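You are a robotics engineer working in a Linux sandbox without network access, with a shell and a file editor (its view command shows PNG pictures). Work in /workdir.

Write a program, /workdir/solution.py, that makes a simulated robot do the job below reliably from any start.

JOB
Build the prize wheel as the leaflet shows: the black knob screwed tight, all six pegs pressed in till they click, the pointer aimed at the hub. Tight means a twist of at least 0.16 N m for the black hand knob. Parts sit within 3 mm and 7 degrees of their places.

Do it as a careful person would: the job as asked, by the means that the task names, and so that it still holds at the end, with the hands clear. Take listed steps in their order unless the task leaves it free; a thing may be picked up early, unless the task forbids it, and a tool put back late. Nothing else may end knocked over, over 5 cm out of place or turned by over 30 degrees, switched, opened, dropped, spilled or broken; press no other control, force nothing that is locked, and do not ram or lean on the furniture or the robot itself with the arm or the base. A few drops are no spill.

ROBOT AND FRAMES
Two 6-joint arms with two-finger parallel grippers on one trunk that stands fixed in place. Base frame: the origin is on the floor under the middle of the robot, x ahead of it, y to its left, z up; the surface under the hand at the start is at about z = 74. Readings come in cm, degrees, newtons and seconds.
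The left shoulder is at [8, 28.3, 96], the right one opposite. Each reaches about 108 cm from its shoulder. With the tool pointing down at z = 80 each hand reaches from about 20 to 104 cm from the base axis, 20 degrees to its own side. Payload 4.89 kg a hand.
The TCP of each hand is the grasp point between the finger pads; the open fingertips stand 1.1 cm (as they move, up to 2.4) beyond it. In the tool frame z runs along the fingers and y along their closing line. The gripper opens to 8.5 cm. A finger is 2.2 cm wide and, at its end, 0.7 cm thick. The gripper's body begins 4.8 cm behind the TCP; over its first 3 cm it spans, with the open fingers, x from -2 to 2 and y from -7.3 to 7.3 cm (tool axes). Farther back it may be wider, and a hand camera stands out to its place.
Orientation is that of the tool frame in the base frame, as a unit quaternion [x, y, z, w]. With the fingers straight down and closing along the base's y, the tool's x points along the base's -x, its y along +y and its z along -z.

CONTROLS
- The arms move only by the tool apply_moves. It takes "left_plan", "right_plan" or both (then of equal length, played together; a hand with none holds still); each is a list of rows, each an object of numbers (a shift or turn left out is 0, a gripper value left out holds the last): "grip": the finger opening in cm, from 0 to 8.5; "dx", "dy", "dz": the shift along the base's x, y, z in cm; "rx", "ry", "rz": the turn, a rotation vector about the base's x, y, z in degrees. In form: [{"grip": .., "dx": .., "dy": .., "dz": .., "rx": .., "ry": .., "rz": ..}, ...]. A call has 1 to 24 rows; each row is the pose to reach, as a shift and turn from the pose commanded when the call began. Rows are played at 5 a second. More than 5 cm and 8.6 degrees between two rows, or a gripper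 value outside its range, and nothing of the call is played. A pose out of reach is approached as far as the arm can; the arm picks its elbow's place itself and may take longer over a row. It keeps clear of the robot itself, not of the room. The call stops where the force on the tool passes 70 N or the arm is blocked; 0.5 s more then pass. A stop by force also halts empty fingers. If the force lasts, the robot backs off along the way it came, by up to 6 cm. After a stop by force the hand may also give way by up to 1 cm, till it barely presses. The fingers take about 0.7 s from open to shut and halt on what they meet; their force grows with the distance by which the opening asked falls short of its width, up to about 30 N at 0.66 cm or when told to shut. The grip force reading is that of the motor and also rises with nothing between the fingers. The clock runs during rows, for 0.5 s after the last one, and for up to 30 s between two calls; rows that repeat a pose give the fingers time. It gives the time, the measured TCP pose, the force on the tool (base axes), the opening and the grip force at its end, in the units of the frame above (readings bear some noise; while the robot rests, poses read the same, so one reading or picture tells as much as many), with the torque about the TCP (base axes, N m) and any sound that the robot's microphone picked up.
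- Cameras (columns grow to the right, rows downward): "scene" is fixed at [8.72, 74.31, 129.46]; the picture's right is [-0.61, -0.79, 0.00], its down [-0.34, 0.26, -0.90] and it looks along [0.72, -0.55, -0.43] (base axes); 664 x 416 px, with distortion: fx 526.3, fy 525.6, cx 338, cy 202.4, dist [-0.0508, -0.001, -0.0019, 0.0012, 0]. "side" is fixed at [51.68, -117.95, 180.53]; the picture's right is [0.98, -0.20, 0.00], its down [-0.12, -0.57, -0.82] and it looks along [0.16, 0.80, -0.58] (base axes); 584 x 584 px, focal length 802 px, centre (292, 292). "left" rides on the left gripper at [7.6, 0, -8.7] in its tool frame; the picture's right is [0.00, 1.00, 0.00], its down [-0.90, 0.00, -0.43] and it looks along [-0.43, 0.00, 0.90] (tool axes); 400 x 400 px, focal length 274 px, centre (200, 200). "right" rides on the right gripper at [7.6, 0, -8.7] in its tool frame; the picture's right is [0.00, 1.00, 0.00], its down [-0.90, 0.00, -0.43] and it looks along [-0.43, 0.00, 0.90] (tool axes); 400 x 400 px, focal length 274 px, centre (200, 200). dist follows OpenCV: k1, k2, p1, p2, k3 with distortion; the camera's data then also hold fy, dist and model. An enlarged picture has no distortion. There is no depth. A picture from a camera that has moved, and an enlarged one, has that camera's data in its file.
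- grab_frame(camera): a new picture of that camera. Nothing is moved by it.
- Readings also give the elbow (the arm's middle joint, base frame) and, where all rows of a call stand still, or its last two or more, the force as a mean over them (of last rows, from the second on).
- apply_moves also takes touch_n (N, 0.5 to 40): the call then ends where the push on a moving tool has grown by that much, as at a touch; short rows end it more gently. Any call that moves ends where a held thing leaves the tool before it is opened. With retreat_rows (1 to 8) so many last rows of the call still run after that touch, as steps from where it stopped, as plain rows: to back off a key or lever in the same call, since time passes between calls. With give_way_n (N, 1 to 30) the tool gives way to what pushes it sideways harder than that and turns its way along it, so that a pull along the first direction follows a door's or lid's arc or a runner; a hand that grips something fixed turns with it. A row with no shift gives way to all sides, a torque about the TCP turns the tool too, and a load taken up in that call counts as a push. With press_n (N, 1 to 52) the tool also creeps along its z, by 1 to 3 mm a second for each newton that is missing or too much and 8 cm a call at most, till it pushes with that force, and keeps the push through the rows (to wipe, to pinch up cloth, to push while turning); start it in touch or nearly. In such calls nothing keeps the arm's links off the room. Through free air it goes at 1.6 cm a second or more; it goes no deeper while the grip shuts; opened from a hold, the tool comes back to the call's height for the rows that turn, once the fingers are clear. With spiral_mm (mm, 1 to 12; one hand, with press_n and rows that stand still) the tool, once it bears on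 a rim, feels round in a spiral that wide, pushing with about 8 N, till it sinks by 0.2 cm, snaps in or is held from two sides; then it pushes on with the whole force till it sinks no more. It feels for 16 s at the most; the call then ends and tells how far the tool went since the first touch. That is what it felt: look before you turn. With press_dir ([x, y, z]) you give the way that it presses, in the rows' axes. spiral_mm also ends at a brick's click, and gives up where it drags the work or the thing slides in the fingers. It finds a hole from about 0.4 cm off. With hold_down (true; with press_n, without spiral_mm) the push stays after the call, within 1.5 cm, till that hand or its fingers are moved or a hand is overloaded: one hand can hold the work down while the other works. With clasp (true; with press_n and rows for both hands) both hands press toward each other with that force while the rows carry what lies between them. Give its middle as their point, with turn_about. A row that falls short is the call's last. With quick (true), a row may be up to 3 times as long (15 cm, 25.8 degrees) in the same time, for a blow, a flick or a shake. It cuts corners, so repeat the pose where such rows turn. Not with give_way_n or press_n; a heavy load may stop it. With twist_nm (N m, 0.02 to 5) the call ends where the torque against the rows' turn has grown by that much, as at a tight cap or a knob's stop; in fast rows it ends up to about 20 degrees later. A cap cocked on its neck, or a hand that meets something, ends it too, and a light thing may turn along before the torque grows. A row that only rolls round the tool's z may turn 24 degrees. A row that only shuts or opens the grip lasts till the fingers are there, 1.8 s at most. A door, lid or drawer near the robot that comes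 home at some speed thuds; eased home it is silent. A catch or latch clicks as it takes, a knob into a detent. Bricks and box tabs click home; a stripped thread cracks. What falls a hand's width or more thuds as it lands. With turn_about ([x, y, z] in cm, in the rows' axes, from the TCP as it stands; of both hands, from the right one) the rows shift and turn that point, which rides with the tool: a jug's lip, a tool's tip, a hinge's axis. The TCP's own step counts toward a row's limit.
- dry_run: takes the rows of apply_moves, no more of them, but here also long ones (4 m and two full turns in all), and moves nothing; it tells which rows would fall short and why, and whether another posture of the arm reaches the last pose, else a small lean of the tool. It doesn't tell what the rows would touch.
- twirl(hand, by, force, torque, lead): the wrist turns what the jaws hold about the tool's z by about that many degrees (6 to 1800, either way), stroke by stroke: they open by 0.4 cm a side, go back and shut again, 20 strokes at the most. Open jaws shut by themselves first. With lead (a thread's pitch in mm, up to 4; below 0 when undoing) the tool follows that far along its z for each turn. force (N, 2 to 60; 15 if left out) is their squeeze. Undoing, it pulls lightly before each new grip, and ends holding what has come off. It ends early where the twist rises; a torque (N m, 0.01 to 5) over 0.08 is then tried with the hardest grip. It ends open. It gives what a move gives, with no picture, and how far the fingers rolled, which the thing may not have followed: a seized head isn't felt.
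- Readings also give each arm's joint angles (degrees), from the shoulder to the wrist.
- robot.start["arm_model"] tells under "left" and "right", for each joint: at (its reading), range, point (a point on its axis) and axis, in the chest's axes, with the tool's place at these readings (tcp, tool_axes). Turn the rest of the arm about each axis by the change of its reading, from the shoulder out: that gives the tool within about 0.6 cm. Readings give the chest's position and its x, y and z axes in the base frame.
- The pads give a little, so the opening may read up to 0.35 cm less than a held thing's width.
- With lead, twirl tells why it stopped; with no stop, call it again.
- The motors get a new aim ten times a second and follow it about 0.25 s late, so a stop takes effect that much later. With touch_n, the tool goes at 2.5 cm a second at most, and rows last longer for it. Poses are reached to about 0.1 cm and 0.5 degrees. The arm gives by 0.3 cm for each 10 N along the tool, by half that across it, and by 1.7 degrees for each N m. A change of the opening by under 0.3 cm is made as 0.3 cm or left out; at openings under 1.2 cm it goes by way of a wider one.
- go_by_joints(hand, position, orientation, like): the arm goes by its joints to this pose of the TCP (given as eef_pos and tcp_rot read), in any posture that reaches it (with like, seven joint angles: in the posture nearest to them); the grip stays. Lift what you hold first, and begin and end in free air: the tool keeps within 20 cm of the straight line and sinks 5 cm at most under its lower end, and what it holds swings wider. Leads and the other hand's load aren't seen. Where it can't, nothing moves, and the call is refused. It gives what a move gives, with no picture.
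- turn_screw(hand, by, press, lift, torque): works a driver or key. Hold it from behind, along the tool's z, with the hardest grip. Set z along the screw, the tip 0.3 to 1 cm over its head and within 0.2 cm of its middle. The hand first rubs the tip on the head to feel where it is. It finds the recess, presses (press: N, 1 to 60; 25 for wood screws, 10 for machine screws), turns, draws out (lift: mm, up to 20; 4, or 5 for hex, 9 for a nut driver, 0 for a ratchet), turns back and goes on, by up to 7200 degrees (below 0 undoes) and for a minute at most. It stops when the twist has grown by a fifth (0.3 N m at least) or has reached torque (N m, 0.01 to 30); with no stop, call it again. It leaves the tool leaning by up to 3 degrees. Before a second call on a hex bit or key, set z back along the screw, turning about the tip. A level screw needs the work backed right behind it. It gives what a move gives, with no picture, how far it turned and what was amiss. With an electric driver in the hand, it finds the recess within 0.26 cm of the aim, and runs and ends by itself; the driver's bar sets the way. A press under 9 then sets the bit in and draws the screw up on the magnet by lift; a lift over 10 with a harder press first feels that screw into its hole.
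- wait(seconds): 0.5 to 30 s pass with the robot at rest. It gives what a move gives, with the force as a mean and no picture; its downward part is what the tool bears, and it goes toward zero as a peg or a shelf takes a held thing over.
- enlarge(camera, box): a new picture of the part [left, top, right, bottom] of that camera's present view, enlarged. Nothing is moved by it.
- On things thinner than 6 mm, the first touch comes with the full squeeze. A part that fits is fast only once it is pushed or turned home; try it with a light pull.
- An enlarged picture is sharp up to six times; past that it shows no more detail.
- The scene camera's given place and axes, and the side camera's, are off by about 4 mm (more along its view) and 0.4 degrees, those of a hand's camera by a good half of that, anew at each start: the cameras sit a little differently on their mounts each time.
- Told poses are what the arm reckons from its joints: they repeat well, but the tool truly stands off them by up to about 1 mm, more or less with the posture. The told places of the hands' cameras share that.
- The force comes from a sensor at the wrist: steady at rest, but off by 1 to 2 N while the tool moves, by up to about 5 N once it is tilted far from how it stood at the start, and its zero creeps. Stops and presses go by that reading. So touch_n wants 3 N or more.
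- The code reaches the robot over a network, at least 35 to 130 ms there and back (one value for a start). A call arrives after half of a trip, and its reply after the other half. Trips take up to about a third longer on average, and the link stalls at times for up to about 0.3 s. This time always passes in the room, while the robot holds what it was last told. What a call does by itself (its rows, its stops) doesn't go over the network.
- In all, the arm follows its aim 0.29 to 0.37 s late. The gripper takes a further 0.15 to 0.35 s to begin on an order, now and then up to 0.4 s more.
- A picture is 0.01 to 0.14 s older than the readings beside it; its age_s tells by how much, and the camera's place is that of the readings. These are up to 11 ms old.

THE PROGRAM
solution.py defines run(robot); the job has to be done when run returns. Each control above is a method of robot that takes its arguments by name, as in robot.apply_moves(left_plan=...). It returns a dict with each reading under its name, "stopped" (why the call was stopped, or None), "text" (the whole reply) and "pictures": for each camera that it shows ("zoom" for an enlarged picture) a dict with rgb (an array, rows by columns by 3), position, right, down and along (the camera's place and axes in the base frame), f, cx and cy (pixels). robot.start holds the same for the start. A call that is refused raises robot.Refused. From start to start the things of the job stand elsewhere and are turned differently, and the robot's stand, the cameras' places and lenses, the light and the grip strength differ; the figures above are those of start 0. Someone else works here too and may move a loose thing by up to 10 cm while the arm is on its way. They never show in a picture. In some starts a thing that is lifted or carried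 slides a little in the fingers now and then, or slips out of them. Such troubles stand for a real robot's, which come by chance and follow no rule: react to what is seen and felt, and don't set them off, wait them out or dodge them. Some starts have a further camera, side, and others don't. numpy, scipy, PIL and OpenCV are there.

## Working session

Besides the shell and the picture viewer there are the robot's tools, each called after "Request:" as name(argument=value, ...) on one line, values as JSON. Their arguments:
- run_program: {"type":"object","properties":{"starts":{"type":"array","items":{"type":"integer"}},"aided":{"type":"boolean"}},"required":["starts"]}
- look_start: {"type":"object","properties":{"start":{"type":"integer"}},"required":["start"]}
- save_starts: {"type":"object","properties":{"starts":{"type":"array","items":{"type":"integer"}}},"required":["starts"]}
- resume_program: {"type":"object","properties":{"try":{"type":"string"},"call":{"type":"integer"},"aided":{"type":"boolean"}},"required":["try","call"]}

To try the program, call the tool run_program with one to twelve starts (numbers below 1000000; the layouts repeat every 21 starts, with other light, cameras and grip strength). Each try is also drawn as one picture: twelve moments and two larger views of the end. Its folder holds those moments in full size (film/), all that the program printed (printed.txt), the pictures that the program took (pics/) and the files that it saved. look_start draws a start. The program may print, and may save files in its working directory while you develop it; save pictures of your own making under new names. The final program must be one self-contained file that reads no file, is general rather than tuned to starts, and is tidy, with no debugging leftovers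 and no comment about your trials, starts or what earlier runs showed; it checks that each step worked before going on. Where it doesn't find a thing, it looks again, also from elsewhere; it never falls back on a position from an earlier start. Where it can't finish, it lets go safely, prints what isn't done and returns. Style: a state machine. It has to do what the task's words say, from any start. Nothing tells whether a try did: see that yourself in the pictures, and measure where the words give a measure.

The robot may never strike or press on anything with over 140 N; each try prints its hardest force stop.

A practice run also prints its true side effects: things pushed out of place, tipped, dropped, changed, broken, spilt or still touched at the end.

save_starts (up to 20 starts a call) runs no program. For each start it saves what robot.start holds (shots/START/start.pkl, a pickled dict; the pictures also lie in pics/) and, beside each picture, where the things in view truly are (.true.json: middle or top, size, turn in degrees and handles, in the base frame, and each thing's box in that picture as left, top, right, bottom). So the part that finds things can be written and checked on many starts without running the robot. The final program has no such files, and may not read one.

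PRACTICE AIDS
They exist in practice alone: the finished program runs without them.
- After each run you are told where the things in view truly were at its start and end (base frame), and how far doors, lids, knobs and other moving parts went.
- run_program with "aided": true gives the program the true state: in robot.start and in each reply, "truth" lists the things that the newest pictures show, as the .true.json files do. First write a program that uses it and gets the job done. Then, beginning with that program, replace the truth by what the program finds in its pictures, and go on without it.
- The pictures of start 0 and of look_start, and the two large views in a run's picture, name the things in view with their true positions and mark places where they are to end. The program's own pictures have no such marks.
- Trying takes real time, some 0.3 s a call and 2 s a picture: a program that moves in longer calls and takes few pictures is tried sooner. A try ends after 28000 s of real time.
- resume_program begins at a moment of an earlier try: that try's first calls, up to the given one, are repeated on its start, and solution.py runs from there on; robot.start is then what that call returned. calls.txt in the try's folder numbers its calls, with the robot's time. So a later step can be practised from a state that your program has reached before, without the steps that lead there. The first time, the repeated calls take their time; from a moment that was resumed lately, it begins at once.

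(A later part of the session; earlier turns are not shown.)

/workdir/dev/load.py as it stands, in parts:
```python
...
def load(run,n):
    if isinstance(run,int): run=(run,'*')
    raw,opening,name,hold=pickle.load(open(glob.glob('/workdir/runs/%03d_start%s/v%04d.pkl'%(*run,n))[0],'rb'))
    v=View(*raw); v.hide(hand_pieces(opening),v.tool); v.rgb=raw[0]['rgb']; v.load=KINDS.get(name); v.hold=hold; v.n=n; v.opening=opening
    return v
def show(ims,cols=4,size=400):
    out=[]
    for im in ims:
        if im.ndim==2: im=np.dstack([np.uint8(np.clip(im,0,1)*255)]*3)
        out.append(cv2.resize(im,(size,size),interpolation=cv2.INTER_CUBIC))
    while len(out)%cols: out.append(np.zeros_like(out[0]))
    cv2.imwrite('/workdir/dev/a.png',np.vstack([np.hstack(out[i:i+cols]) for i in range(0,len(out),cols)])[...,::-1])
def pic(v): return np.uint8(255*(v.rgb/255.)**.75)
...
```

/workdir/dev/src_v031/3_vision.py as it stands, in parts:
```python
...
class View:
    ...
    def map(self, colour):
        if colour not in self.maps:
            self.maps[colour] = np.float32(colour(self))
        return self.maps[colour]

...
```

```bash
cd /workdir && echo 60; sed -n '/#456 /,$p' runs/036_start60/log.txt | grep "measure\|grasp" | cut -c1-130 | head -14; echo 66; sed -n '/#441 /,/#800 /p' runs/036_start66/log.txt | grep "measure\|grasp\|chose" | cut -c1-150 | grep -B1 "chose \[\(79\|80\|81\)\.[0-9]* -2" | head -12; echo 67; sed -n '/#436 /,$p' runs/036_start67/log.txt | grep "measure\|grasp\|chose" | grep -v "pointer" | cut -c1-130 | head -22; echo 65;  sed -n '/#255 /,/#400 /p' runs/036_start65/log.txt | grep "measure\|grasp\|STOP" | cut -c1-150 | head -20
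```

```text
60
      measure v470 post 3 guesses -> [83.78 -6.17 1.27 y88.6 t31.6] q0.66
   grasp right [83.54 -6.19 3.80 y-1.4 l0.0] 7.3 False [64.68 6.67 1.49 y118.6 t31.6]
      measure v505 post 3 guesses -> [68.27 8.68 1.00 y-151.1 t90.0] q0.96
   grasp right [65.52 7.17 2.57 y28.9 l30.0] 3.0 True [66.52 0.78 1.00 y-151.1 t90.0]
      measure v535 post 2 guesses -> [66.51 0.77 1.00 y-151.4 t90.0] q0.96
   grasp right [63.76 -0.73 2.57 y28.6 l30.0] 3.0 True [72.14 7.52 1.00 y-151.4 t90.0]
      measure v568 post 3 guesses -> [72.14 7.60 1.00 y-151.9 t90.0] q0.90
   grasp right [69.38 6.12 2.57 y28.1 l30.0] 3.0 True [67.00 2.23 1.00 y-151.9 t90.0]
      measure v599 post 3 guesses -> [66.99 2.28 1.01 y-152.3 t90.2] q1.00
   grasp right [64.21 0.82 2.57 y27.7 l30.2] 3.0 True [72.27 8.66 1.01 y-152.3 t90.2]
      measure v631 post 3 guesses -> [72.28 8.67 1.00 y-152.6 t90.0] q0.98
   grasp right [69.50 7.22 2.57 y27.4 l30.0] 3.0 True [66.96 2.17 1.00 y-152.6 t90.0]
      measure v663 post 3 guesses -> [66.91 2.21 1.00 y-153.6 t90.0] q0.99
   grasp right [64.10 0.82 2.57 y26.4 l30.0] 3.0 True [72.08 8.72 1.00 y-153.6 t90.0]
66
      measure v453 peg 3 guesses -> [80.55 -23.37 0.44 y0.0 t0.0] q1.00
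   chose [80.50 -23.34 0.90 y0.0 t0.0] 0.88 of ['85,53,1.6:0.70', '87,57,2.2:0.53', '103,75,0.7:0.48', '104,17,0.7:0.61', '78,-15,0.7:0.71', '64,10,0.
--
      measure v620 peg 3 guesses -> [80.54 -23.39 0.44 y-0.0 t0.0] q0.95
   chose [80.21 -23.81 0.90 y0.0 t0.0] 0.68 of []
--
      measure v809 peg 3 guesses -> [80.54 -23.38 0.44 y0.0 t0.0] q0.99
   chose [80.26 -23.78 0.90 y0.0 t0.0] 0.68 of []
--
      measure v965 peg 3 guesses -> [80.53 -23.37 0.39 y-0.0 t0.0] q0.98
   chose [80.23 -23.81 0.90 y0.0 t0.0] 0.70 of []
--
67
      measure v448 post 1 guesses -> [77.42 -8.24 -0.67 y-19.3 t0.0] q0.59
   chose [77.20 -9.04 1.40 y10.0 t0.0] 0.60 of ['77,12,4.8:0.48']
      measure v455 post 1 guesses -> [79.90 11.23 6.96 y-165.0 t90.0] q0.23
   chose [77.09 11.77 4.80 y10.0 t90.0] 0.48 of []
      measure v470 post 1 guesses -> [77.33 -7.88 0.93 y71.1 t0.0] q0.21
   chose [76.95 -7.69 1.40 y80.0 t0.0] 0.65 of ['77,13,5.2:0.58']
      measure v475 post 1 guesses -> [76.02 14.16 1.55 y70.6 t0.0] q0.34
   chose [76.69 12.74 5.20 y40.0 t0.0] 0.58 of []
      measure v499 post 1 guesses -> [77.35 -8.43 0.06 y71.0 t3.4] q0.47
   chose [75.89 -9.13 1.40 y50.0 t0.0] 0.63 of []
      measure v543 post 2 guesses -> [77.18 -8.79 -0.45 y71.2 t0.0] q0.34
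   chose [77.29 -7.49 1.40 y10.0 t0.0] 0.66 of ['77,-8,1.4:0.57']
      measure v548 post 2 guesses -> [77.46 -8.27 -0.70 y71.4 t0.0] q0.41
   chose [76.64 -8.50 1.40 y30.0 t0.0] 0.57 of []
      measure v564 post 1 guesses -> [77.57 13.95 2.95 y44.8 t0.0] q0.14
   chose [76.67 12.75 5.20 y40.0 t0.0] 0.59 of []
      measure v609 post 1 guesses -> [77.31 -7.31 -0.82 y7.3 t0.0] q0.27
   chose [77.26 -7.50 1.40 y10.0 t0.0] 0.67 of ['78,13,4.8:0.49']
      measure v617 post 1 guesses -> [76.77 14.13 0.36 y112.6 t90.0] q0.15
   chose [77.54 13.33 4.80 y100.0 t90.0] 0.49 of ['78,12,5.2:0.57']
      measure v622 post 1 guesses -> [76.72 12.41 3.80 y-14.1 t0.0] q0.23
   chose [77.50 12.25 5.20 y0.0 t0.0] 0.57 of ['77,14,4.8:0.59']
65
      measure v267 peg 3 guesses -> [71.21 -3.39 1.55 y0.0 t0.0] q0.98
   grasp left [71.06 -3.30 4.42 y-30.0 l6.0] 0.6 True False
   #279 t600 l {'touch_n': 5} [92.14 9.77 7.15 y-11.6 l5.8] F[0.5 0.  2.1] T[0.0, 0.08, 0.0] o1.28 STOP stopped in row 9 (left hand): touch 
      measure v286 peg 3 guesses -> [71.21 -8.00 1.55 y0.0 t0.0] q1.00
   grasp left [71.21 -8.00 4.34 y-15.0 l0.0] 0.0 True False
   #299 t636 l {'touch_n': 5} [91.62 22.49 7.06 y3.8 l-0.2] F[ 0.8 -0.2  0.9] T[0.06, 0.13, 0.01] o1.25 STOP stopped in row 9 (left hand): touch 
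      measure v306 peg 1 guesses -> [71.14 -12.69 1.55 y0.0 t0.0] q0.92
   grasp left [71.14 -12.69 4.34 y-30.0 l0.0] 0.0 True False
   #312 t656 l {'touch_n': 8} [71.22 -12.71 5.16 y-29.9 l-0.1] F[ 0.3 -0.6  1. ] T[0.13, 0.08, 0.01] o2.43 STOP stopped in row 6 (left hand): touch 
      measure v324 peg 1 guesses -> [71.16 -12.64 1.55 y-0.0 t0.0] q0.84
   grasp left [71.16 -12.64 4.34 y-75.0 l0.0] 0.4 True False
   #330 t685 l {'touch_n': 8} [71.24 -12.66 5.19 y-74.8 l0.1] F[-1.2 -0.4  2.1] T[0.05, -0.02, 0.01] o2.53 STOP stopped in row 6 (left hand): touch 
      measure v342 peg 3 guesses -> [71.11 -12.69 1.55 y-0.0 t0.0] q0.94
   grasp left [71.11 -12.69 4.34 y15.0 l0.0] 0.4 True False
   #354 t728 l {'touch_n': 5} [84.95 9.26 7.15 y-12.1 l0.4] F[0.2 0.2 1.6] T[0.0, 0.02, 0.0] o1.25 STOP stopped in row 9 (left hand): touch 
      measure v361 peg 2 guesses -> [75.83 -12.63 1.55 y-0.0 t0.0] q0.80
   grasp left [75.83 -12.63 4.34 y-30.0 l0.0] 0.0 True False
   #367 t748 l {'touch_n': 8} [75.82 -12.58 5.19 y-30.0 l0.1] F[0.  0.2 1.2] T[0.0, 0.06, 0.02] o2.53 STOP stopped in row 6 (left hand): touch 
      measure v379 peg 2 guesses -> [75.83 -12.60 1.55 y0.0 t0.0] q0.77
   grasp left [75.83 -12.60 4.34 y15.0 l0.0] 0.4 True False
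```

```bash
cd /workdir && sed -n '/#671 /,$p' runs/036_start67/log.txt | grep "measure\|grasp\|chose" | grep -v "pointer" | cut -c1-130 | head -5; sed -n '/#477 /,$p' runs/036_start65/log.txt | grep "measure\|grasp" | cut -c1-130 | head -8;  python3 - <<'EOF'
exec(open('/workdir/dev/load.py').read())
vs=[load((36,66),453),load((36,66),455),load((36,67),448),load((36,67),499),load((36,67),543),load((36,60),470)]
show([pic(v) for v in vs]+[v.map(white if i<2 else beech) for i,v in enumerate(vs)],cols=6,size=260)
EOF
```

```text
      measure v489 post 1 guesses -> [74.40 0.57 1.00 y120.3 t90.0] q0.92
      measure v496 post 2 guesses -> [73.78 1.99 -0.51 y30.1 t5.4] q0.60
      measure v513 post 1 guesses -> [87.46 23.88 1.03 y5.9 t11.8] q0.37
      measure v565 post 3 guesses -> [74.45 0.52 1.00 y120.3 t90.0] q0.99
   grasp right [72.59 3.69 2.04 y120.3 l-60.0] 7.1 True False
      measure v599 pointer 2 guesses -> [88.62 -4.09 2.05 y-40.3 t0.0] q0.99
   grasp right [88.97 -4.38 4.51 y139.7 l0.0] 5.0 True False
      measure v623 pointer 2 guesses -> [86.18 -0.91 2.05 y-40.8 t0.0] q0.96
```

View /workdir/dev/a.png

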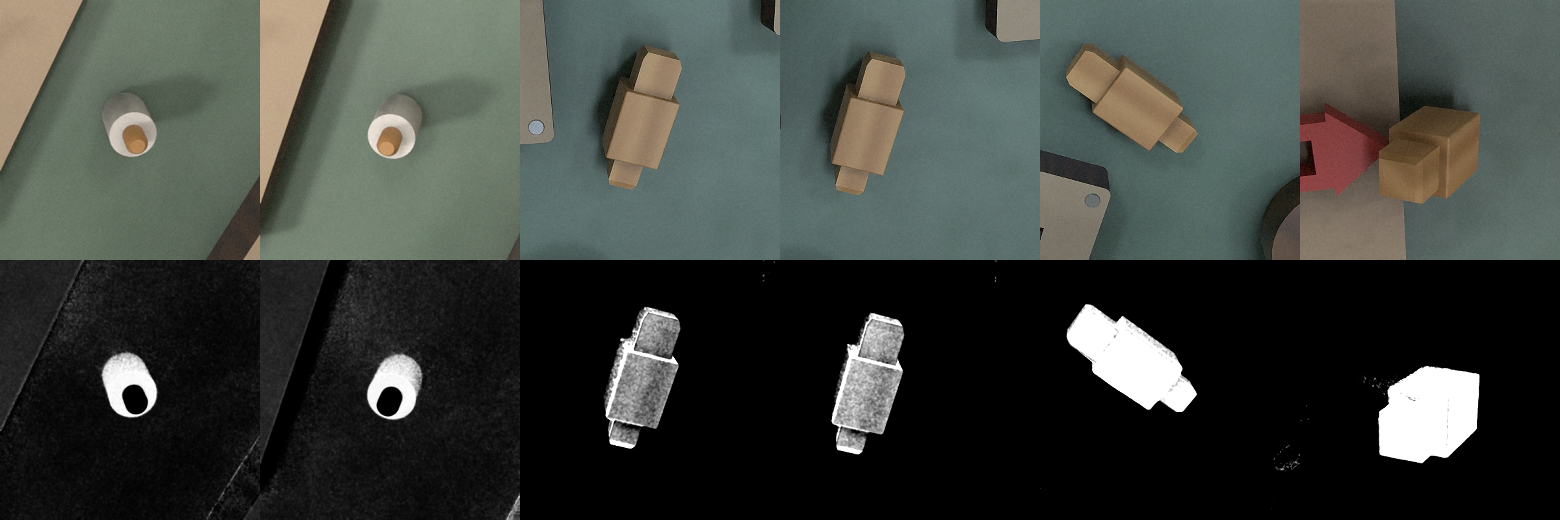

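```bash
cd /workdir; ls; wc -l src/*.py; cat build.sh; cat src/1_geometry.py src/2_kit.py
```

```text
build.sh
dev
pics
runs
shots
solution.py
src
start0
  125 src/1_geometry.py
  194 src/2_kit.py
  344 src/3_vision.py
  234 src/4_arm.py
  163 src/5_plan.py
  187 src/6_bench.py
  504 src/7_job.py
 1751 total
#!/bin/bash
# build.sh [final]
cd /workdir; cat src/[1-9]_*.py > solution.py
[ "$1" = final ] || cat dev/footer.py >> solution.py
python3 -c "import ast;ast.parse(open('/workdir/solution.py').read())" && wc -l solution.py
"""Builds the prize wheel: disc, wheel, washer, knob, six pegs, post and pointer, in the leaflet's order.

Parts are found with the hand cameras by fitting their outlines, carried by whichever hand
reaches both ends, and set in by touch. Lengths are in cm, angles in degrees, poses are 4 x 4
matrices in the base frame, but with heights counted from the table. A part's origin is the
middle of the face that it sits on.
"""
import enum
import functools
import itertools
import math
from dataclasses import dataclass

import cv2
import numpy as np
from numpy.linalg import inv, norm
from scipy import ndimage, signal
from scipy.optimize import least_squares
from scipy.spatial.transform import Rotation


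# ---------------------------------------------------------------------------- geometry

def frame(xyz=(0, 0, 0), yaw=0.0, pitch=0.0):
    """The pose at xyz that is turned about z by yaw, then about its own y by pitch."""
    cy, sy = math.cos(math.radians(yaw)), math.sin(math.radians(yaw))
    cp, sp = math.cos(math.radians(pitch)), math.sin(math.radians(pitch))
    return np.array([[cy * cp, -sy, cy * sp, xyz[0]],
                     [sy * cp, cy, sy * sp, xyz[1]],
                     [-sp, 0.0, cp, xyz[2]],
                     [0.0, 0.0, 0.0, 1.0]])


def posed(xyz, axes):
    pose = frame(xyz)
    pose[:3, :3] = axes
    return pose


def nudge(xyz, rotvec):
    return posed(xyz, Rotation.from_rotvec(rotvec, degrees=True).as_matrix())


def raised(pose, dz):
    return frame((0, 0, dz)) @ pose


def tool_at(xyz, yaw=0.0, lean=0.0):
    """A tool pose with a level closing line; the fingers lean from straight down toward the heading yaw."""
    return frame(xyz, yaw, 180.0 - lean)


def apply(pose, points):
    return np.asarray(points, float) @ pose[:3, :3].T + pose[:3, 3]


def wrap(angle, period=360.0):
    return (angle + period / 2) % period - period / 2


def heading(vector):
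    return math.degrees(math.atan2(vector[1], vector[0]))


def direction(angle):
    return np.array([math.cos(math.radians(angle)), math.sin(math.radians(angle)), 0.0])


def yaw_of(pose):
    return wrap(heading(pose[:3, 1]) - 90)


def lean_of(tool):
    return math.degrees(math.atan2(tool[:3, 2] @ direction(yaw_of(tool)), -tool[2, 2]))


def tilt_of(pose):
    return math.degrees(math.acos(np.clip(pose[2, 2], -1, 1)))


def upturned(pose):
    return tilt_of(pose) > 135


def turned(pose, angle, point):
    """The pose turned about the upright through a point."""
    return frame(point, angle) @ frame(-np.asarray(point)) @ pose


def apart(a, b):
    """The level distance between two poses."""
    return norm(a[:2, 3] - b[:2, 3])


def ramp(value, low, high):
    return np.clip((value - low) / (high - low), 0, 1)


def band(value, *corners):
    """0 outside the outer two of four corners, and 1 between the inner two."""
    return ramp(value, *corners[:2]) - ramp(value, *corners[2:])


def lathe(*profile, at=(0, 0), sides=48):
    """The corners of a convex turned body, given as (radius, height) pairs."""
    a = np.arange(sides) * 2 * np.pi / sides
    return np.vstack([np.c_[at[0] + r * np.cos(a), at[1] + r * np.sin(a), np.full(sides, z)] for r, z in profile])


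def prism(corners, *heights):
    return np.array([(x, y, z) for z in heights for x, y in corners], float)


def block(*profile, at=(0, 0)):
    """The corners of a convex square body, given as (side, height) pairs."""
    return np.array([(at[0] + i * side / 2, at[1] + j * side / 2, z)
                     for side, z in profile for i in (-1, 1) for j in (-1, 1)], float)


def star(*heights):
    """The knob's six-lobed head as convex pieces; a hollow lies toward x."""
    rim = [direction(a)[:2] * (1.657 - 0.131 * math.cos(math.radians(6 * a))) for a in np.arange(0, 367.5, 7.5)]
    return [prism([-0.2 * rim[i + 1], *rim[i:i + 3]], *heights) for i in range(0, 48, 2)]


# ---------------------------------------------------------------------------- the kit

def tint(view, red, blue, red_spread, blue_spread):
    """How well each pixel matches a hue, from 0 to 1. Hues are log ratios against the table's green."""
    return np.exp(-0.5 * (((view.red - red) / red_spread) ** 2 + ((view.blue - blue) / blue_spread) ** 2))


def cloth(view):
    return tint(view, 0.0, 0.0, 0.10, 0.14)


def off_cloth(view):
    return 1 - cloth(view)


def white(view):
    return tint(view, 0.215, 0.10, 0.09, 0.11) * ramp(view.light, -0.9, -0.4)


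def bright(view):
    return white(view) * ramp(view.light, -0.2, 0.2)


def black(view):
    return tint(view, 0.22, 0.17, 0.11, 0.11)


def dull_black(view):
    return ramp(view.red + view.blue, 0.1, 0.3) * ramp(-np.abs(view.red - view.blue), -0.3, -0.15) * ramp(-view.light, -0.45, -0.1)


def dark(view):
    return ramp(np.median(view.light) - view.light, 0.35, 1.1)


def glossy_black(view):
    return np.maximum(dull_black(view), dark(view))


def walnut(view):
    return band(view.red, 0.15, 0.4, 0.75, 0.95) * band(view.blue, -0.55, -0.35, 0.05, 0.2)


def birch(view):
    return tint(view, 0.35, -0.05, 0.07, 0.09)


def beech(view):
    return band(view.red, 0.36, 0.46, 0.68, 0.8) * band(view.blue, -0.7, -0.55, -0.26, -0.14)


def brass(view):
    return ramp(-view.blue, 0.25, 0.7) * band(view.red, 0.05, 0.25, 0.85, 1.1)


def scarlet(view):
    return ramp(view.red, 0.6, 1.1) * ramp(-np.abs(view.blue), -0.6, -0.35)


def painted(view):
    """The wheel's face with its white rim, against the table, the base or its own dark side."""
    face = np.maximum(bright(view), ramp(np.hypot(view.red - 0.3, view.blue), 0.45, 0.7) * ramp(view.light, -0.5, -0.1))
    return cv2.morphologyEx(face, cv2.MORPH_CLOSE, cv2.getStructuringElement(cv2.MORPH_ELLIPSE, (7, 7)))


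SECTOR_HUES = ((0.64, 0.91), (-0.42, 0.70), (-0.54, -0.49), (0.35, -1.10), (0.76, -0.82), (1.37, 0.03))

PEG_TRAY, PARTS_TRAY = 1.55, 2.05
BASE_TOP, AXLE_TOP, SOCKET = 2.0, 7.2, 11.2
WHEEL_SEAT, WHEEL_FACE, HUB_TOP, KNOB_SEAT, POST_SHOULDER = 2.8, 3.8, 5.6, 6.2, 4.6
LEVELS = (0.0, PEG_TRAY, PARTS_TRAY, WHEEL_FACE)        # what a loose part can rest on
HOLE_RING = 7.4
THREAD_PITCH = 0.125
FAIR_FIT = 0.62             # the share of a part's outline that has to be found in a picture


@dataclass(frozen=True, eq=False)
class Kind:
    name: str
    solid: list             # convex pieces of the whole body
    marks: list             # (pieces, colour): the outlines by which it is located
    blob: object = None     # the colour by which it is first noticed
    fallen: tuple = ()      # (tilt, marks) for each way in which it can lie after a fall
    fallen_fit: float = FAIR_FIT    # how well those marks have to fit
    width: float = 0.0      # between the pads
    waist: tuple = (0, 0, 0)    # the point that the pads close on
    tips: float = 0.0       # height of the fingertips over its origin when held
    grips: tuple = ()       # headings in its own frame at which the pads lie flat; none for a round one
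    period: int = 0         # the least turn that brings it onto itself; 0 for a round one
    easy_lean: int = 0      # the fingers lean farther than this only where they must
    tray: float = 0.0       # height of its tray
    stroke: float = 0.0     # the way from first touch to its seat

    def points(self):
        return np.vstack(self.solid)

    @property
    def radius(self):
        return norm(self.points[:, :2], axis=1).max()

    @property
    def top(self):
        return self.points[:, 2].max()

    @property
    def bottom(self):
        return self.points[:, 2].min()

    def lying(self, pose):
        return bool(self.fallen) and tilt_of(pose) > 30

    def marks_in(self, pose):
        return min([(0, self.marks), *self.fallen], key=lambda way: abs(way[0] - tilt_of(pose)))[1]

    def turn_spread(self, pose):
        """How far a fit may turn the part; not at all if it looks the same at every turn."""
        return 30.0 * bool(self.period or self.lying(pose))

    def lowest(self, pose):
        return apply(pose, self.points)[:, 2].min()

    def resting(self, pose, level):
        """The pose moved up or down till the part rests on a level."""
        return raised(pose, level - self.lowest(pose))

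    def off_level(self, pose):
        """How far the part would have to rise to rest on the nearest level, or to stand in a hole there."""
        heights = [self.lowest(pose)] + [pose[2, 3]] * (not self.lying(pose))
        return min((level - z for level in LEVELS for z in heights), key=abs)


def _base():
    rounds = np.linspace((9.98, 0.0), (2.72, 10.99), 6)
    slab = [lathe((r, 0), (r, BASE_TOP), at=(x, 0), sides=96) for r, x in rounds]
    return Kind('base', slab + [lathe((0.6, BASE_TOP), (0.6, AXLE_TOP))], [([np.vstack([slab[0], slab[-1]])], off_cloth)])


def _disc():
    body = [lathe((2.6, 0), (2.6, 0.8))]
    return Kind('disc', body, [(body, white)], white, width=5.2, waist=(0, 0, 0.5), tips=0.12, easy_lean=10, stroke=AXLE_TOP - BASE_TOP)


def _wheel():
    hub = [lathe((1.667, 1.0), (1.667, 2.7), (1.567, 2.8))]
    holes = [lathe((0.3, 1.0), at=HOLE_RING * direction(a), sides=16) for a in range(0, 360, 60)]
    marks = [([lathe((8.81, 1.0), sides=96)], painted), (holes, dark), (hub, beech)]
    return Kind('wheel', [lathe((8.8, 0), (8.8, 1.0), sides=96)] + hub, marks, width=3.31, waist=(0, 0, 2.0), tips=1.2, period=360,
                easy_lean=15, stroke=AXLE_TOP - WHEEL_SEAT)


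def _washer():
    body = [lathe((1.4, 0), (1.4, 0.5))]
    return Kind('washer', body, [(body, brass)], brass, width=2.8, waist=(0, 0, 0.35), tips=0.03, easy_lean=6, tray=PARTS_TRAY,
                stroke=AXLE_TOP - HUB_TOP)


def _knob():
    """On its side it can lie at any roll, so there its head counts as round, and fits less well."""
    body = [lathe((1.0, 0), (1.0, 1.2)), lathe((1.69, 1.2), (1.69, 2.38))]
    fallen = ((58, [(body, glossy_black)]), (90, [(body, glossy_black)]), (180, [(star(1.2), black)]))
    return Kind('knob', body + [lathe((1.2, 2.38), (0.8, 2.6))], [(star(2.38), black)], glossy_black, fallen, fallen_fit=0.47,
                width=3.42, waist=(0, 0, 1.8), tips=1.0, grips=tuple(range(0, 360, 60)), period=60, stroke=AXLE_TOP - KNOB_SEAT)


def _peg():
    body = [lathe((0.655, 0), (0.655, 1.81), (0.57, 2.05), (0.37, 2.2), sides=32)]
    pin = [lathe((0.3, 0), (0.3, -0.75), (0.18, -0.9), sides=16)]
    return Kind('peg', body + pin, [(body, white)], white, ((90, [(body, white), (pin, beech)]),), fallen_fit=0.5, width=1.3,
                waist=(0, 0, 1.15), tips=0.4, easy_lean=30, tray=PEG_TRAY, stroke=0.9)


def _post():
    body = [block((2.0, 0), (2.0, 2.52)), block((1.1, 2.52), (1.1, 3.6), (0.72, 3.8))]
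    tenon = [block((1.4, 0), (1.4, -1.22), (1.1, -1.4))]
    return Kind('post', body + tenon, [(body, beech)], beech, ((90, [(body + tenon, beech)]),), width=2.0, waist=(0, 0, 1.9), tips=1.2,
                grips=(0, 90, 180, 270), period=90, easy_lean=30, tray=PARTS_TRAY, stroke=1.4)


def _pointer():
    """The tip lies toward -x."""
    head = [(-2.92, 0), (-1.11, 1.4), (-1.11, -1.4)]
    halves = [[(-1.4, 1.1 * s), (2.2, 1.1 * s), (1.71, 0), (-1.4, -1.1 * s)] for s in (1, -1)]
    body = [prism(corners, 0, 1.0) for corners in [head] + halves]
    return Kind('pointer', body, [(body, scarlet)], scarlet, width=2.2, waist=(0.45, 0, 0.55), tips=0.1, grips=(0, 180), period=360,
                easy_lean=10, tray=PARTS_TRAY, stroke=1.2)


BASE, DISC, WHEEL, WASHER, KNOB = _base(), _disc(), _wheel(), _washer(), _knob()
PEG, POST, POINTER = _peg(), _post(), _pointer()
PEG_HOLE = [([lathe((0.307, 0), sides=24)], dark)]
POST_HOLE = [([block((1.425, 0))], dark)]
```

```bash
cd /workdir; cat src/3_vision.py
```

```text
# ---------------------------------------------------------------------------- seeing

def table_colour(rgb):
    """The table's mean colour in a picture, or None if too little of it shows."""
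    soft = cv2.blur(rgb.astype(np.float32), (5, 5))
    r, g, b = soft.transpose(2, 0, 1)
    green = (g > 1.08 * r) & (g < 1.5 * r) & (g > 1.02 * b) & (g < 1.45 * b) & (g > 30)
    return np.median(soft[green], axis=0) if green.mean() > 0.08 else None


class View:
    """A hand camera's picture, split into hue and lightness, with the poses of camera and tool."""

    def __init__(self, picture, colour, tool, mount):
        self.tool, self.eye = tool, tool @ mount
        self.focal, self.centre = picture['f'], np.array([picture['cx'], picture['cy']])
        soft = (cv2.GaussianBlur(picture['rgb'].astype(np.float32), (0, 0), 1.0) + 4) / (np.float32(colour) + 4)
        self.channels = cv2.split(soft)
        self.red = np.log(soft[..., 0] / soft[..., 1])
        self.blue = np.log(soft[..., 2] / soft[..., 1])
        self.light = np.log(soft.max(axis=2))
        self.hidden = np.zeros(self.light.shape, np.uint8)
        self.maps = {}

    def map(self, colour):
        if colour not in self.maps:
            self.maps[colour] = np.float32(colour(self))
        return self.maps[colour]

    def pixels(self, in_camera):
        return in_camera[..., :2] / np.maximum(in_camera[..., 2:], 0.5) * self.focal + self.centre

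    def project(self, points):
        return self.pixels(apply(inv(self.eye), points))

    def onto(self, pixel, z):
        """The point at height z that a pixel shows."""
        ray = self.eye[:3, :3] @ np.r_[(pixel - self.centre) / self.focal, 1.0]
        return self.eye[:3, 3] + ray * (z - self.eye[2, 3]) / min(ray[2], -1e-3)

    def scale(self, point):
        """Pixels for each cm at a point."""
        return self.focal / max(apply(inv(self.eye), point)[2], 1.0)

    def cover(self, pieces, pose):
        """The pixels that a body covers."""
        mask = np.zeros_like(self.hidden)
        for piece in pieces:
            hull = cv2.convexHull(np.float32(self.project(apply(pose, piece))))
            cv2.fillConvexPoly(mask, np.int32(np.round((hull - 0.5) * 16)), 1, shift=4)
        return mask

    def hide(self, pieces, pose):
        self.hidden |= cv2.dilate(self.cover(pieces, pose), np.ones((7, 7), np.uint8))

    def shows(self, points):
        px = self.project(points)
        return ((px > 2) & (px < np.array(self.light.shape[::-1]) - 2)).all(axis=-1) & (sample(self.hidden, px) < 0.1)

    def at(self, colour, points):
        return sample(self.map(colour), self.project(points))

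    def floor_plan(self, z, cell=0.4, span=36.0):
        """A grid of points at height z round what the camera looks at; x runs down the rows."""
        middle = self.onto(np.array(self.light.shape[::-1]) / 2, z)
        steps = np.arange(-span, span, cell)
        x, y = np.meshgrid(middle[0] + steps, middle[1] + steps, indexing='ij')
        return np.stack([x, y, np.full_like(x, z)], axis=-1)


def sample(image, px):
    px = np.asarray(px, np.float32)
    if px.size == 0:
        return np.zeros(px.shape[:-1])
    grid = px.reshape(len(px) if px.ndim > 1 else 1, -1, 2) - 0.5
    values = cv2.remap(np.float32(image), grid, None, cv2.INTER_LINEAR, borderMode=cv2.BORDER_REPLICATE)
    return values.reshape(px.shape[:-1])


@dataclass
class Trace:
    """Points of a body's outline and where a picture shows the edge at each of them."""
    view: View
    points: np.ndarray
    edges: np.ndarray
    normals: np.ndarray
    weights: np.ndarray

    def gaps(self, in_camera):
        return ((self.view.pixels(apply(in_camera, self.points)) - self.edges) * self.normals).sum(axis=1)


def outline(view, pieces, in_camera, spacing=4.0):
    """Points along a body's visible silhouette, with their pixels and outward normals."""
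    points, normals = [], []
    for piece in pieces:
        px = view.pixels(apply(in_camera, piece))
        start = cv2.convexHull(np.float32(px), returnPoints=False).ravel()
        end = np.roll(start, -1)
        side = px[end] - px[start]
        length = norm(side, axis=1) + 1e-9
        way = np.r_[0, np.cumsum(length)]
        count = int(np.clip(way[-1] / spacing, 12, 300))
        along = (np.arange(count) + 0.5) * way[-1] / count
        i = np.searchsorted(way, along) - 1
        share = ((along - way[i]) / length[i])[:, None]
        points.append(piece[start[i]] * (1 - share) + piece[end[i]] * share)
        normals.append(np.c_[side[i, 1], -side[i, 0]] / length[i, None])
    points, normals = np.vstack(points), np.vstack(normals)
    px = view.pixels(apply(in_camera, points))
    pose = view.eye @ in_camera
    keep = view.shows(apply(pose, points)) & (sample(view.cover(pieces, pose), px + 2 * normals) < 0.3)
    return points[keep], px[keep], normals[keep]


def falls(image, px, normals, reach):
    """How much an image drops outward, at each whole pixel up to reach across an outline."""
    profile = sample(image, px[:, None] + np.arange(-reach - 3, reach + 4.0)[:, None] * normals[:, None])
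    return sum(k * profile[:, i:i + 2 * reach + 1] for i, k in enumerate((0.25, 0.4, 0.35, 0, -0.35, -0.4, -0.25)))


def trace(view, pieces, colour, in_camera, reach):
    """Seeks, up to reach pixels across the outline, where the colour ends; with no colour, any edge."""
    points, px, normals = outline(view, pieces, in_camera)
    if colour:
        fall = falls(view.map(colour), px, normals, reach)
    else:
        fall = 1.5 * norm([falls(c, px, normals, reach) for c in view.channels], axis=0) / np.exp(sample(view.light, px))[:, None]
    rows = np.arange(len(px))
    best = np.argmax(fall * (1 - 0.3 * np.linspace(-1, 1, 2 * reach + 1) ** 2), axis=1)
    peak = np.clip(best, 1, 2 * reach - 1)
    before, at, after = fall[rows, peak - 1], fall[rows, peak], fall[rows, peak + 1]
    offset = peak - reach + np.clip(0.5 * (before - after) / np.minimum(before - 2 * at + after, -1e-6), -1, 1)
    return Trace(view, points, px + offset[:, None] * normals, normals, ramp(fall[rows, best], 0.08, 0.35))


def solve(traces, place, values, spread, softness=1.0):
    """The values that lay the outlines on their edges; place(values, view) is the body's pose in a camera."""
    def residuals(v):
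        return np.concatenate([t.gaps(place(v, t.view)) * t.weights for t in traces] + [v / spread])
    return least_squares(residuals, values, loss='cauchy', f_scale=softness, x_scale=np.minimum(spread, 1), max_nfev=15).x


def fit(marks, views, place, spread, reach=12, values=None):
    """Fits outlines by colour from coarse to fine, then by contrast, which is sharper.

    Returns the values and the share of the outline that lies where its colour ends.
    """
    def traces(px, by_colour=True):
        return [trace(v, pieces, by_colour and colour, place(values, v), px) for v in views for pieces, colour in marks]
    spread = np.array(spread, float)
    values = np.zeros(len(spread)) if values is None else values
    for px in (reach, max(reach * 2 // 3, 5), max(reach // 3, 5)):
        values = solve(traces(px), place, values, spread, max(2.0, px / 4))
    for px in (4, 2):
        values = solve(traces(px, by_colour=False), place, values, spread)
    hits = np.concatenate([(np.abs(t.gaps(place(values, t.view))) < 3.5) * t.weights for t in traces(5)])
    return values, hits.sum() / max(len(hits), 20)


def refine(marks, views, pose, slack=0.3, rise=0.0, tilt=0.0, turn=30.0):
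    """Corrects a pose that is off by up to slack; it may also rise, tilt and turn by about as much as given."""
    def moved(v):
        return frame(pose[:3, 3]) @ nudge(v[:3], v[3:]) @ posed((0, 0, 0), pose[:3, :3])
    reach = int(np.clip(slack * max(v.scale(pose[:3, 3]) for v in views), 4, 45))
    spread = np.maximum([5, 5, rise, tilt, tilt, turn], 1e-4)
    values, quality = fit(marks, views, lambda v, view: inv(view.eye) @ moved(v), spread, reach)
    return moved(values), quality


def triangulate(kind, views, pose):
    """A part's place in two views and how well it fits, given a pose that is right as far as the first one tells."""
    marks = kind.marks_in(pose)
    pieces, colour = marks[0]
    ray = apply(pose, np.vstack(pieces)).mean(axis=0) - views[0].eye[:3, 3]
    evidence = (views[1].map(kind.blob or colour) - 0.4) * (1 - views[1].hidden)
    poses = [frame(ray / ray[2] * dz) @ pose for dz in np.arange(-2.4, 4.1, 0.2)]
    pose = max(poses, key=lambda p: (evidence * views[1].cover(pieces, p)).sum() / views[1].scale(p[:3, 3]) ** 2)
    for slack in (0.08 * kind.radius + 0.3, 0.2):
        pose, quality = refine(marks, views, pose, slack, rise=1.0, turn=kind.turn_spread(pose))
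    return pose, quality


def measure(kind, views, guesses):
    """The best of some guesses at a part's pose, corrected by two views, and how well it fits."""
    for guess in [pose for pose in guesses if kind.lying(pose)]:
        guesses = guesses + [turned(guess, 180, apply(guess, np.vstack(kind.marks_in(guess)[0][0])).mean(axis=0))]
    pose, quality = max((triangulate(kind, views, guess) for guess in guesses),
                        key=lambda o: o[1] - 0.25 * min(abs(kind.off_level(o[0])), 1) - 0.04 * kind.lying(o[0]))
    if quality < 0.85:
        tilted, better = refine(kind.marks_in(pose), views, pose, 0.08 * kind.radius + 0.3, 1.0, 5.0, kind.turn_spread(pose))
        if better > quality + 0.12:
            return tilted, better
    error = kind.off_level(pose)
    if abs(error) < (0.5 if kind.lying(pose) else 0.25):
        pose = refine(kind.marks_in(pose), views, raised(pose, error), 0.2, turn=kind.turn_spread(pose))[0]
    return pose, quality


def filled(kind, view, pose):
    """How much of a part's place has its colour in a view."""
    pieces, colour = kind.marks_in(pose)[0]
    cover = view.cover(pieces, pose)
    return (view.map(kind.blob or colour) * cover).sum() / cover.sum() if cover.any() else 1.0


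def fit_mount(kind, views, pose):
    """The camera's pose on its hand and a resting part's pose that agree with all views, and how well they do."""
    pieces = kind.marks[0][0]
    mount = inv(views[0].tool) @ views[0].eye
    spread = np.array([5, 5, 5, 0.5, 0.5, 1.0, 1, 1, 1])

    def place(v, view):
        return inv(view.tool @ mount @ nudge(v[3:6], v[6:])) @ frame(v[:3]) @ pose
    pairs = []
    for view in views:
        expected = centroid(view.cover(pieces, pose))
        patches = [centroid(mask) for mask in blobs(view, kind.blob) if mask.sum() > 0.3 * view.cover(pieces, pose).sum()]
        shift = min(patches, key=lambda c: norm(c - expected), default=expected) - expected
        pairs.append((view, view.project(pose[:3, 3]) + shift))
    values = least_squares(lambda v: np.concatenate([(view.pixels(place(v, view)[:3, 3]) - px) / 4 for view, px in pairs] + [v / spread]),
                           np.zeros(9), loss='soft_l1').x
    values, quality = fit(kind.marks, views, place, spread, 18, values)
    return mount @ nudge(values[3:6], values[6:]), frame(values[:3]) @ pose, quality


def blobs(view, colour):
    """The solid patches of a colour, as masks; small holes count with them, and thin lines and letters don't count."""
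    mask = (view.map(colour) > 0.45) & (view.hidden == 0)
    scale = view.scale(view.onto(np.array(mask.shape) / 2, 0))
    holes = ndimage.label(ndimage.binary_fill_holes(ndimage.binary_dilation(mask)) & ~ndimage.binary_dilation(mask))[0]
    mask |= ndimage.binary_dilation((holes > 0) & (np.bincount(holes.ravel())[holes] < 6 * scale ** 2), iterations=2)
    brush = cv2.getStructuringElement(cv2.MORPH_ELLIPSE, (2 * max(int(0.25 * scale), 2) + 1,) * 2)
    labels, count = ndimage.label(cv2.morphologyEx(np.uint8(mask), cv2.MORPH_OPEN, brush))
    sizes = np.bincount(labels.ravel())
    return [np.uint8(labels == i) for i in range(1, count + 1) if sizes[i] >= 20]


def centroid(mask):
    m = cv2.moments(mask, binaryImage=True)
    return np.array([m['m10'], m['m01']]) / max(m['m00'], 1) + 0.5


def share_round(view, mask, colour):
    """How much of what lies round a patch has a colour."""
    gap = int(2 + 0.08 * math.sqrt(mask.sum()))
    distance = cv2.distanceTransform(1 - mask, cv2.DIST_L2, 3)
    ring = (distance > gap) & (distance < 2.5 * gap) & (view.hidden == 0)
    return (view.map(colour)[ring] > 0.3).sum() / max(ring.sum(), 1)


def overlay(view, mask, pieces, pose):
    """Slides a body at its height onto a patch. Returns its pose and how well the two cover each other."""
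    z = apply(pose, np.vstack(pieces))[:, 2].mean()
    target = view.onto(centroid(mask), z)
    pose = frame((*(target - pose[:3, 3])[:2], 0)) @ pose
    pose = frame(target - view.onto(centroid(view.cover(pieces, pose)), z)) @ pose
    cover = view.cover(pieces, pose) & (1 - view.hidden)
    return pose, (cover & mask).sum() / max((cover | mask).sum(), 1)


def match_patch(kind, view, mask, pose):
    """Slides and turns a small part at its height till it best explains a patch. Returns its pose and how well it does."""
    pieces = kind.solid if kind is KNOB else kind.marks_in(pose)[0][0]
    period = 360 if kind.lying(pose) else kind.period
    pose, score = overlay(view, mask, pieces, pose)
    if score > 0.3 and period:
        pose, score = max((overlay(view, mask, pieces, frame(yaw=a) @ pose) for a in range(0, period, 10)), key=lambda o: o[1])
    return pose, score * view.shows(apply(pose, np.vstack(pieces))).mean()


def sector_maps(view):
    return [tint(view, red, blue, 0.22, 0.28) for red, blue in SECTOR_HUES]


def spot_wheel(view, z):
    """The wheel with its underside at height z, by the order of its colours round the hub."""
    grid = view.floor_plan(z + 1.0)
    px, seen = view.project(grid), view.shows(grid)
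    phases = sum(sample(hue, px) * np.exp(-1j * math.radians(30 + 60 * k)) for k, hue in enumerate(sector_maps(view)))
    steps = np.arange(-21, 22) * 0.4
    offsets = steps[:, None] + 1j * steps[None, :]
    kernel = np.exp(1j * np.angle(offsets)) * (np.abs(offsets) > 2.5) * (np.abs(offsets) < 8.3)
    match = signal.fftconvolve(phases * seen, kernel[::-1, ::-1], mode='same') / np.abs(kernel).sum()
    best = np.unravel_index(np.abs(match).argmax(), match.shape)
    if abs(match[best]) < 0.28:
        return []
    return [(frame((*grid[best][:2], z), math.degrees(np.angle(match[best]))), abs(match[best]))]


def turn_to_sectors(view, wheel):
    """The wheel's pose turned to where its sectors have their colours; as it was if too little of it shows."""
    angles = np.arange(0, 360, 0.5)
    rings = wheel[:3, 3] + np.array([[r * direction(a) + (0, 0, 1) for r in np.arange(3.5, 8.4, 0.5)] for a in angles])
    seen = view.shows(rings)
    if seen.mean() < 0.3:
        return wheel
    shares = [(sample(hue, view.project(rings)) * seen).sum(axis=1) for hue in sector_maps(view)]
    match = sum(np.roll(share, -120 * k - i) for k, share in enumerate(shares) for i in range(120))
    return frame(wheel[:3, 3], angles[ndimage.gaussian_filter1d(match, 3, mode='wrap').argmax()] - 0.25)


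def spot_axle(view):
    """The bare base's axle, as the middle of a round of walnut with the table about it."""
    grid = view.floor_plan(BASE_TOP)
    wood, green = (np.float32(view.at(colour, grid) * view.shows(grid)) for colour in (walnut, cloth))
    steps = np.arange(-30, 31) * 0.4
    radii = np.hypot(steps[:, None], steps[None, :])
    inside, border = (np.float32(mask) / mask.sum() for mask in (radii < 9.8, (radii > 10.2) & (radii < 12)))
    match = cv2.filter2D(wood - green, -1, inside) * np.sqrt(np.maximum(cv2.filter2D(green, -1, border), 0))
    best = np.unravel_index(match.argmax(), match.shape)
    return [(frame((*grid[best][:2], 0)), match[best])] if match[best] > 0.35 else []


def turn_to_nose(view, axle):
    """The base's pose about an axle, turned to where the most walnut stands out."""
    nose = np.array([(x, y, BASE_TOP) for x in np.arange(10.3, 13.4, 0.3) for y in np.linspace(-1, 1, 9) * (14.2 - x) * 0.85])
    poses = [frame((*axle[:2, 3], 0), yaw) for yaw in range(0, 360, 4)]
    points = np.array([apply(pose, nose) for pose in poses])
    wood = view.at(walnut, points) * (1 - view.at(birch, points)) - view.at(cloth, points)
    return poses[(wood * view.shows(points)).mean(axis=1).argmax()]


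def tray_edges(view):
    """The trays' edges in a view, as rows of (x, y, radius, top)."""
    grid = view.floor_plan(PARTS_TRAY, cell=0.3, span=15.0)
    tray = ndimage.binary_opening((view.at(birch, grid) > 0.4) & view.shows(grid), np.ones((3, 3)))
    edge = grid[tray & ~ndimage.binary_erosion(tray)]
    return np.c_[edge[:, :2], np.full(len(edge), 0.25), edge[:, 2]]


def free_spots(view, radius):
    """Places with bare table that far all round, the roomiest and nearest first."""
    grid = view.floor_plan(0.0)
    free = (view.at(cloth, grid) > 0.2) & view.shows(grid)
    room = 0.4 * ndimage.distance_transform_edt(np.pad(ndimage.binary_closing(free), 1))[1:-1, 1:-1]
    points, room = grid[room > radius][:, :2], room[room > radius]
    spots = []
    for point in points[np.argsort(0.2 * (points[:, 0] + np.abs(points[:, 1])) - np.minimum(room, radius + 2))]:
        if all(norm(point - spot) > 5 for spot in spots):
            spots.append(point)
    return spots
```

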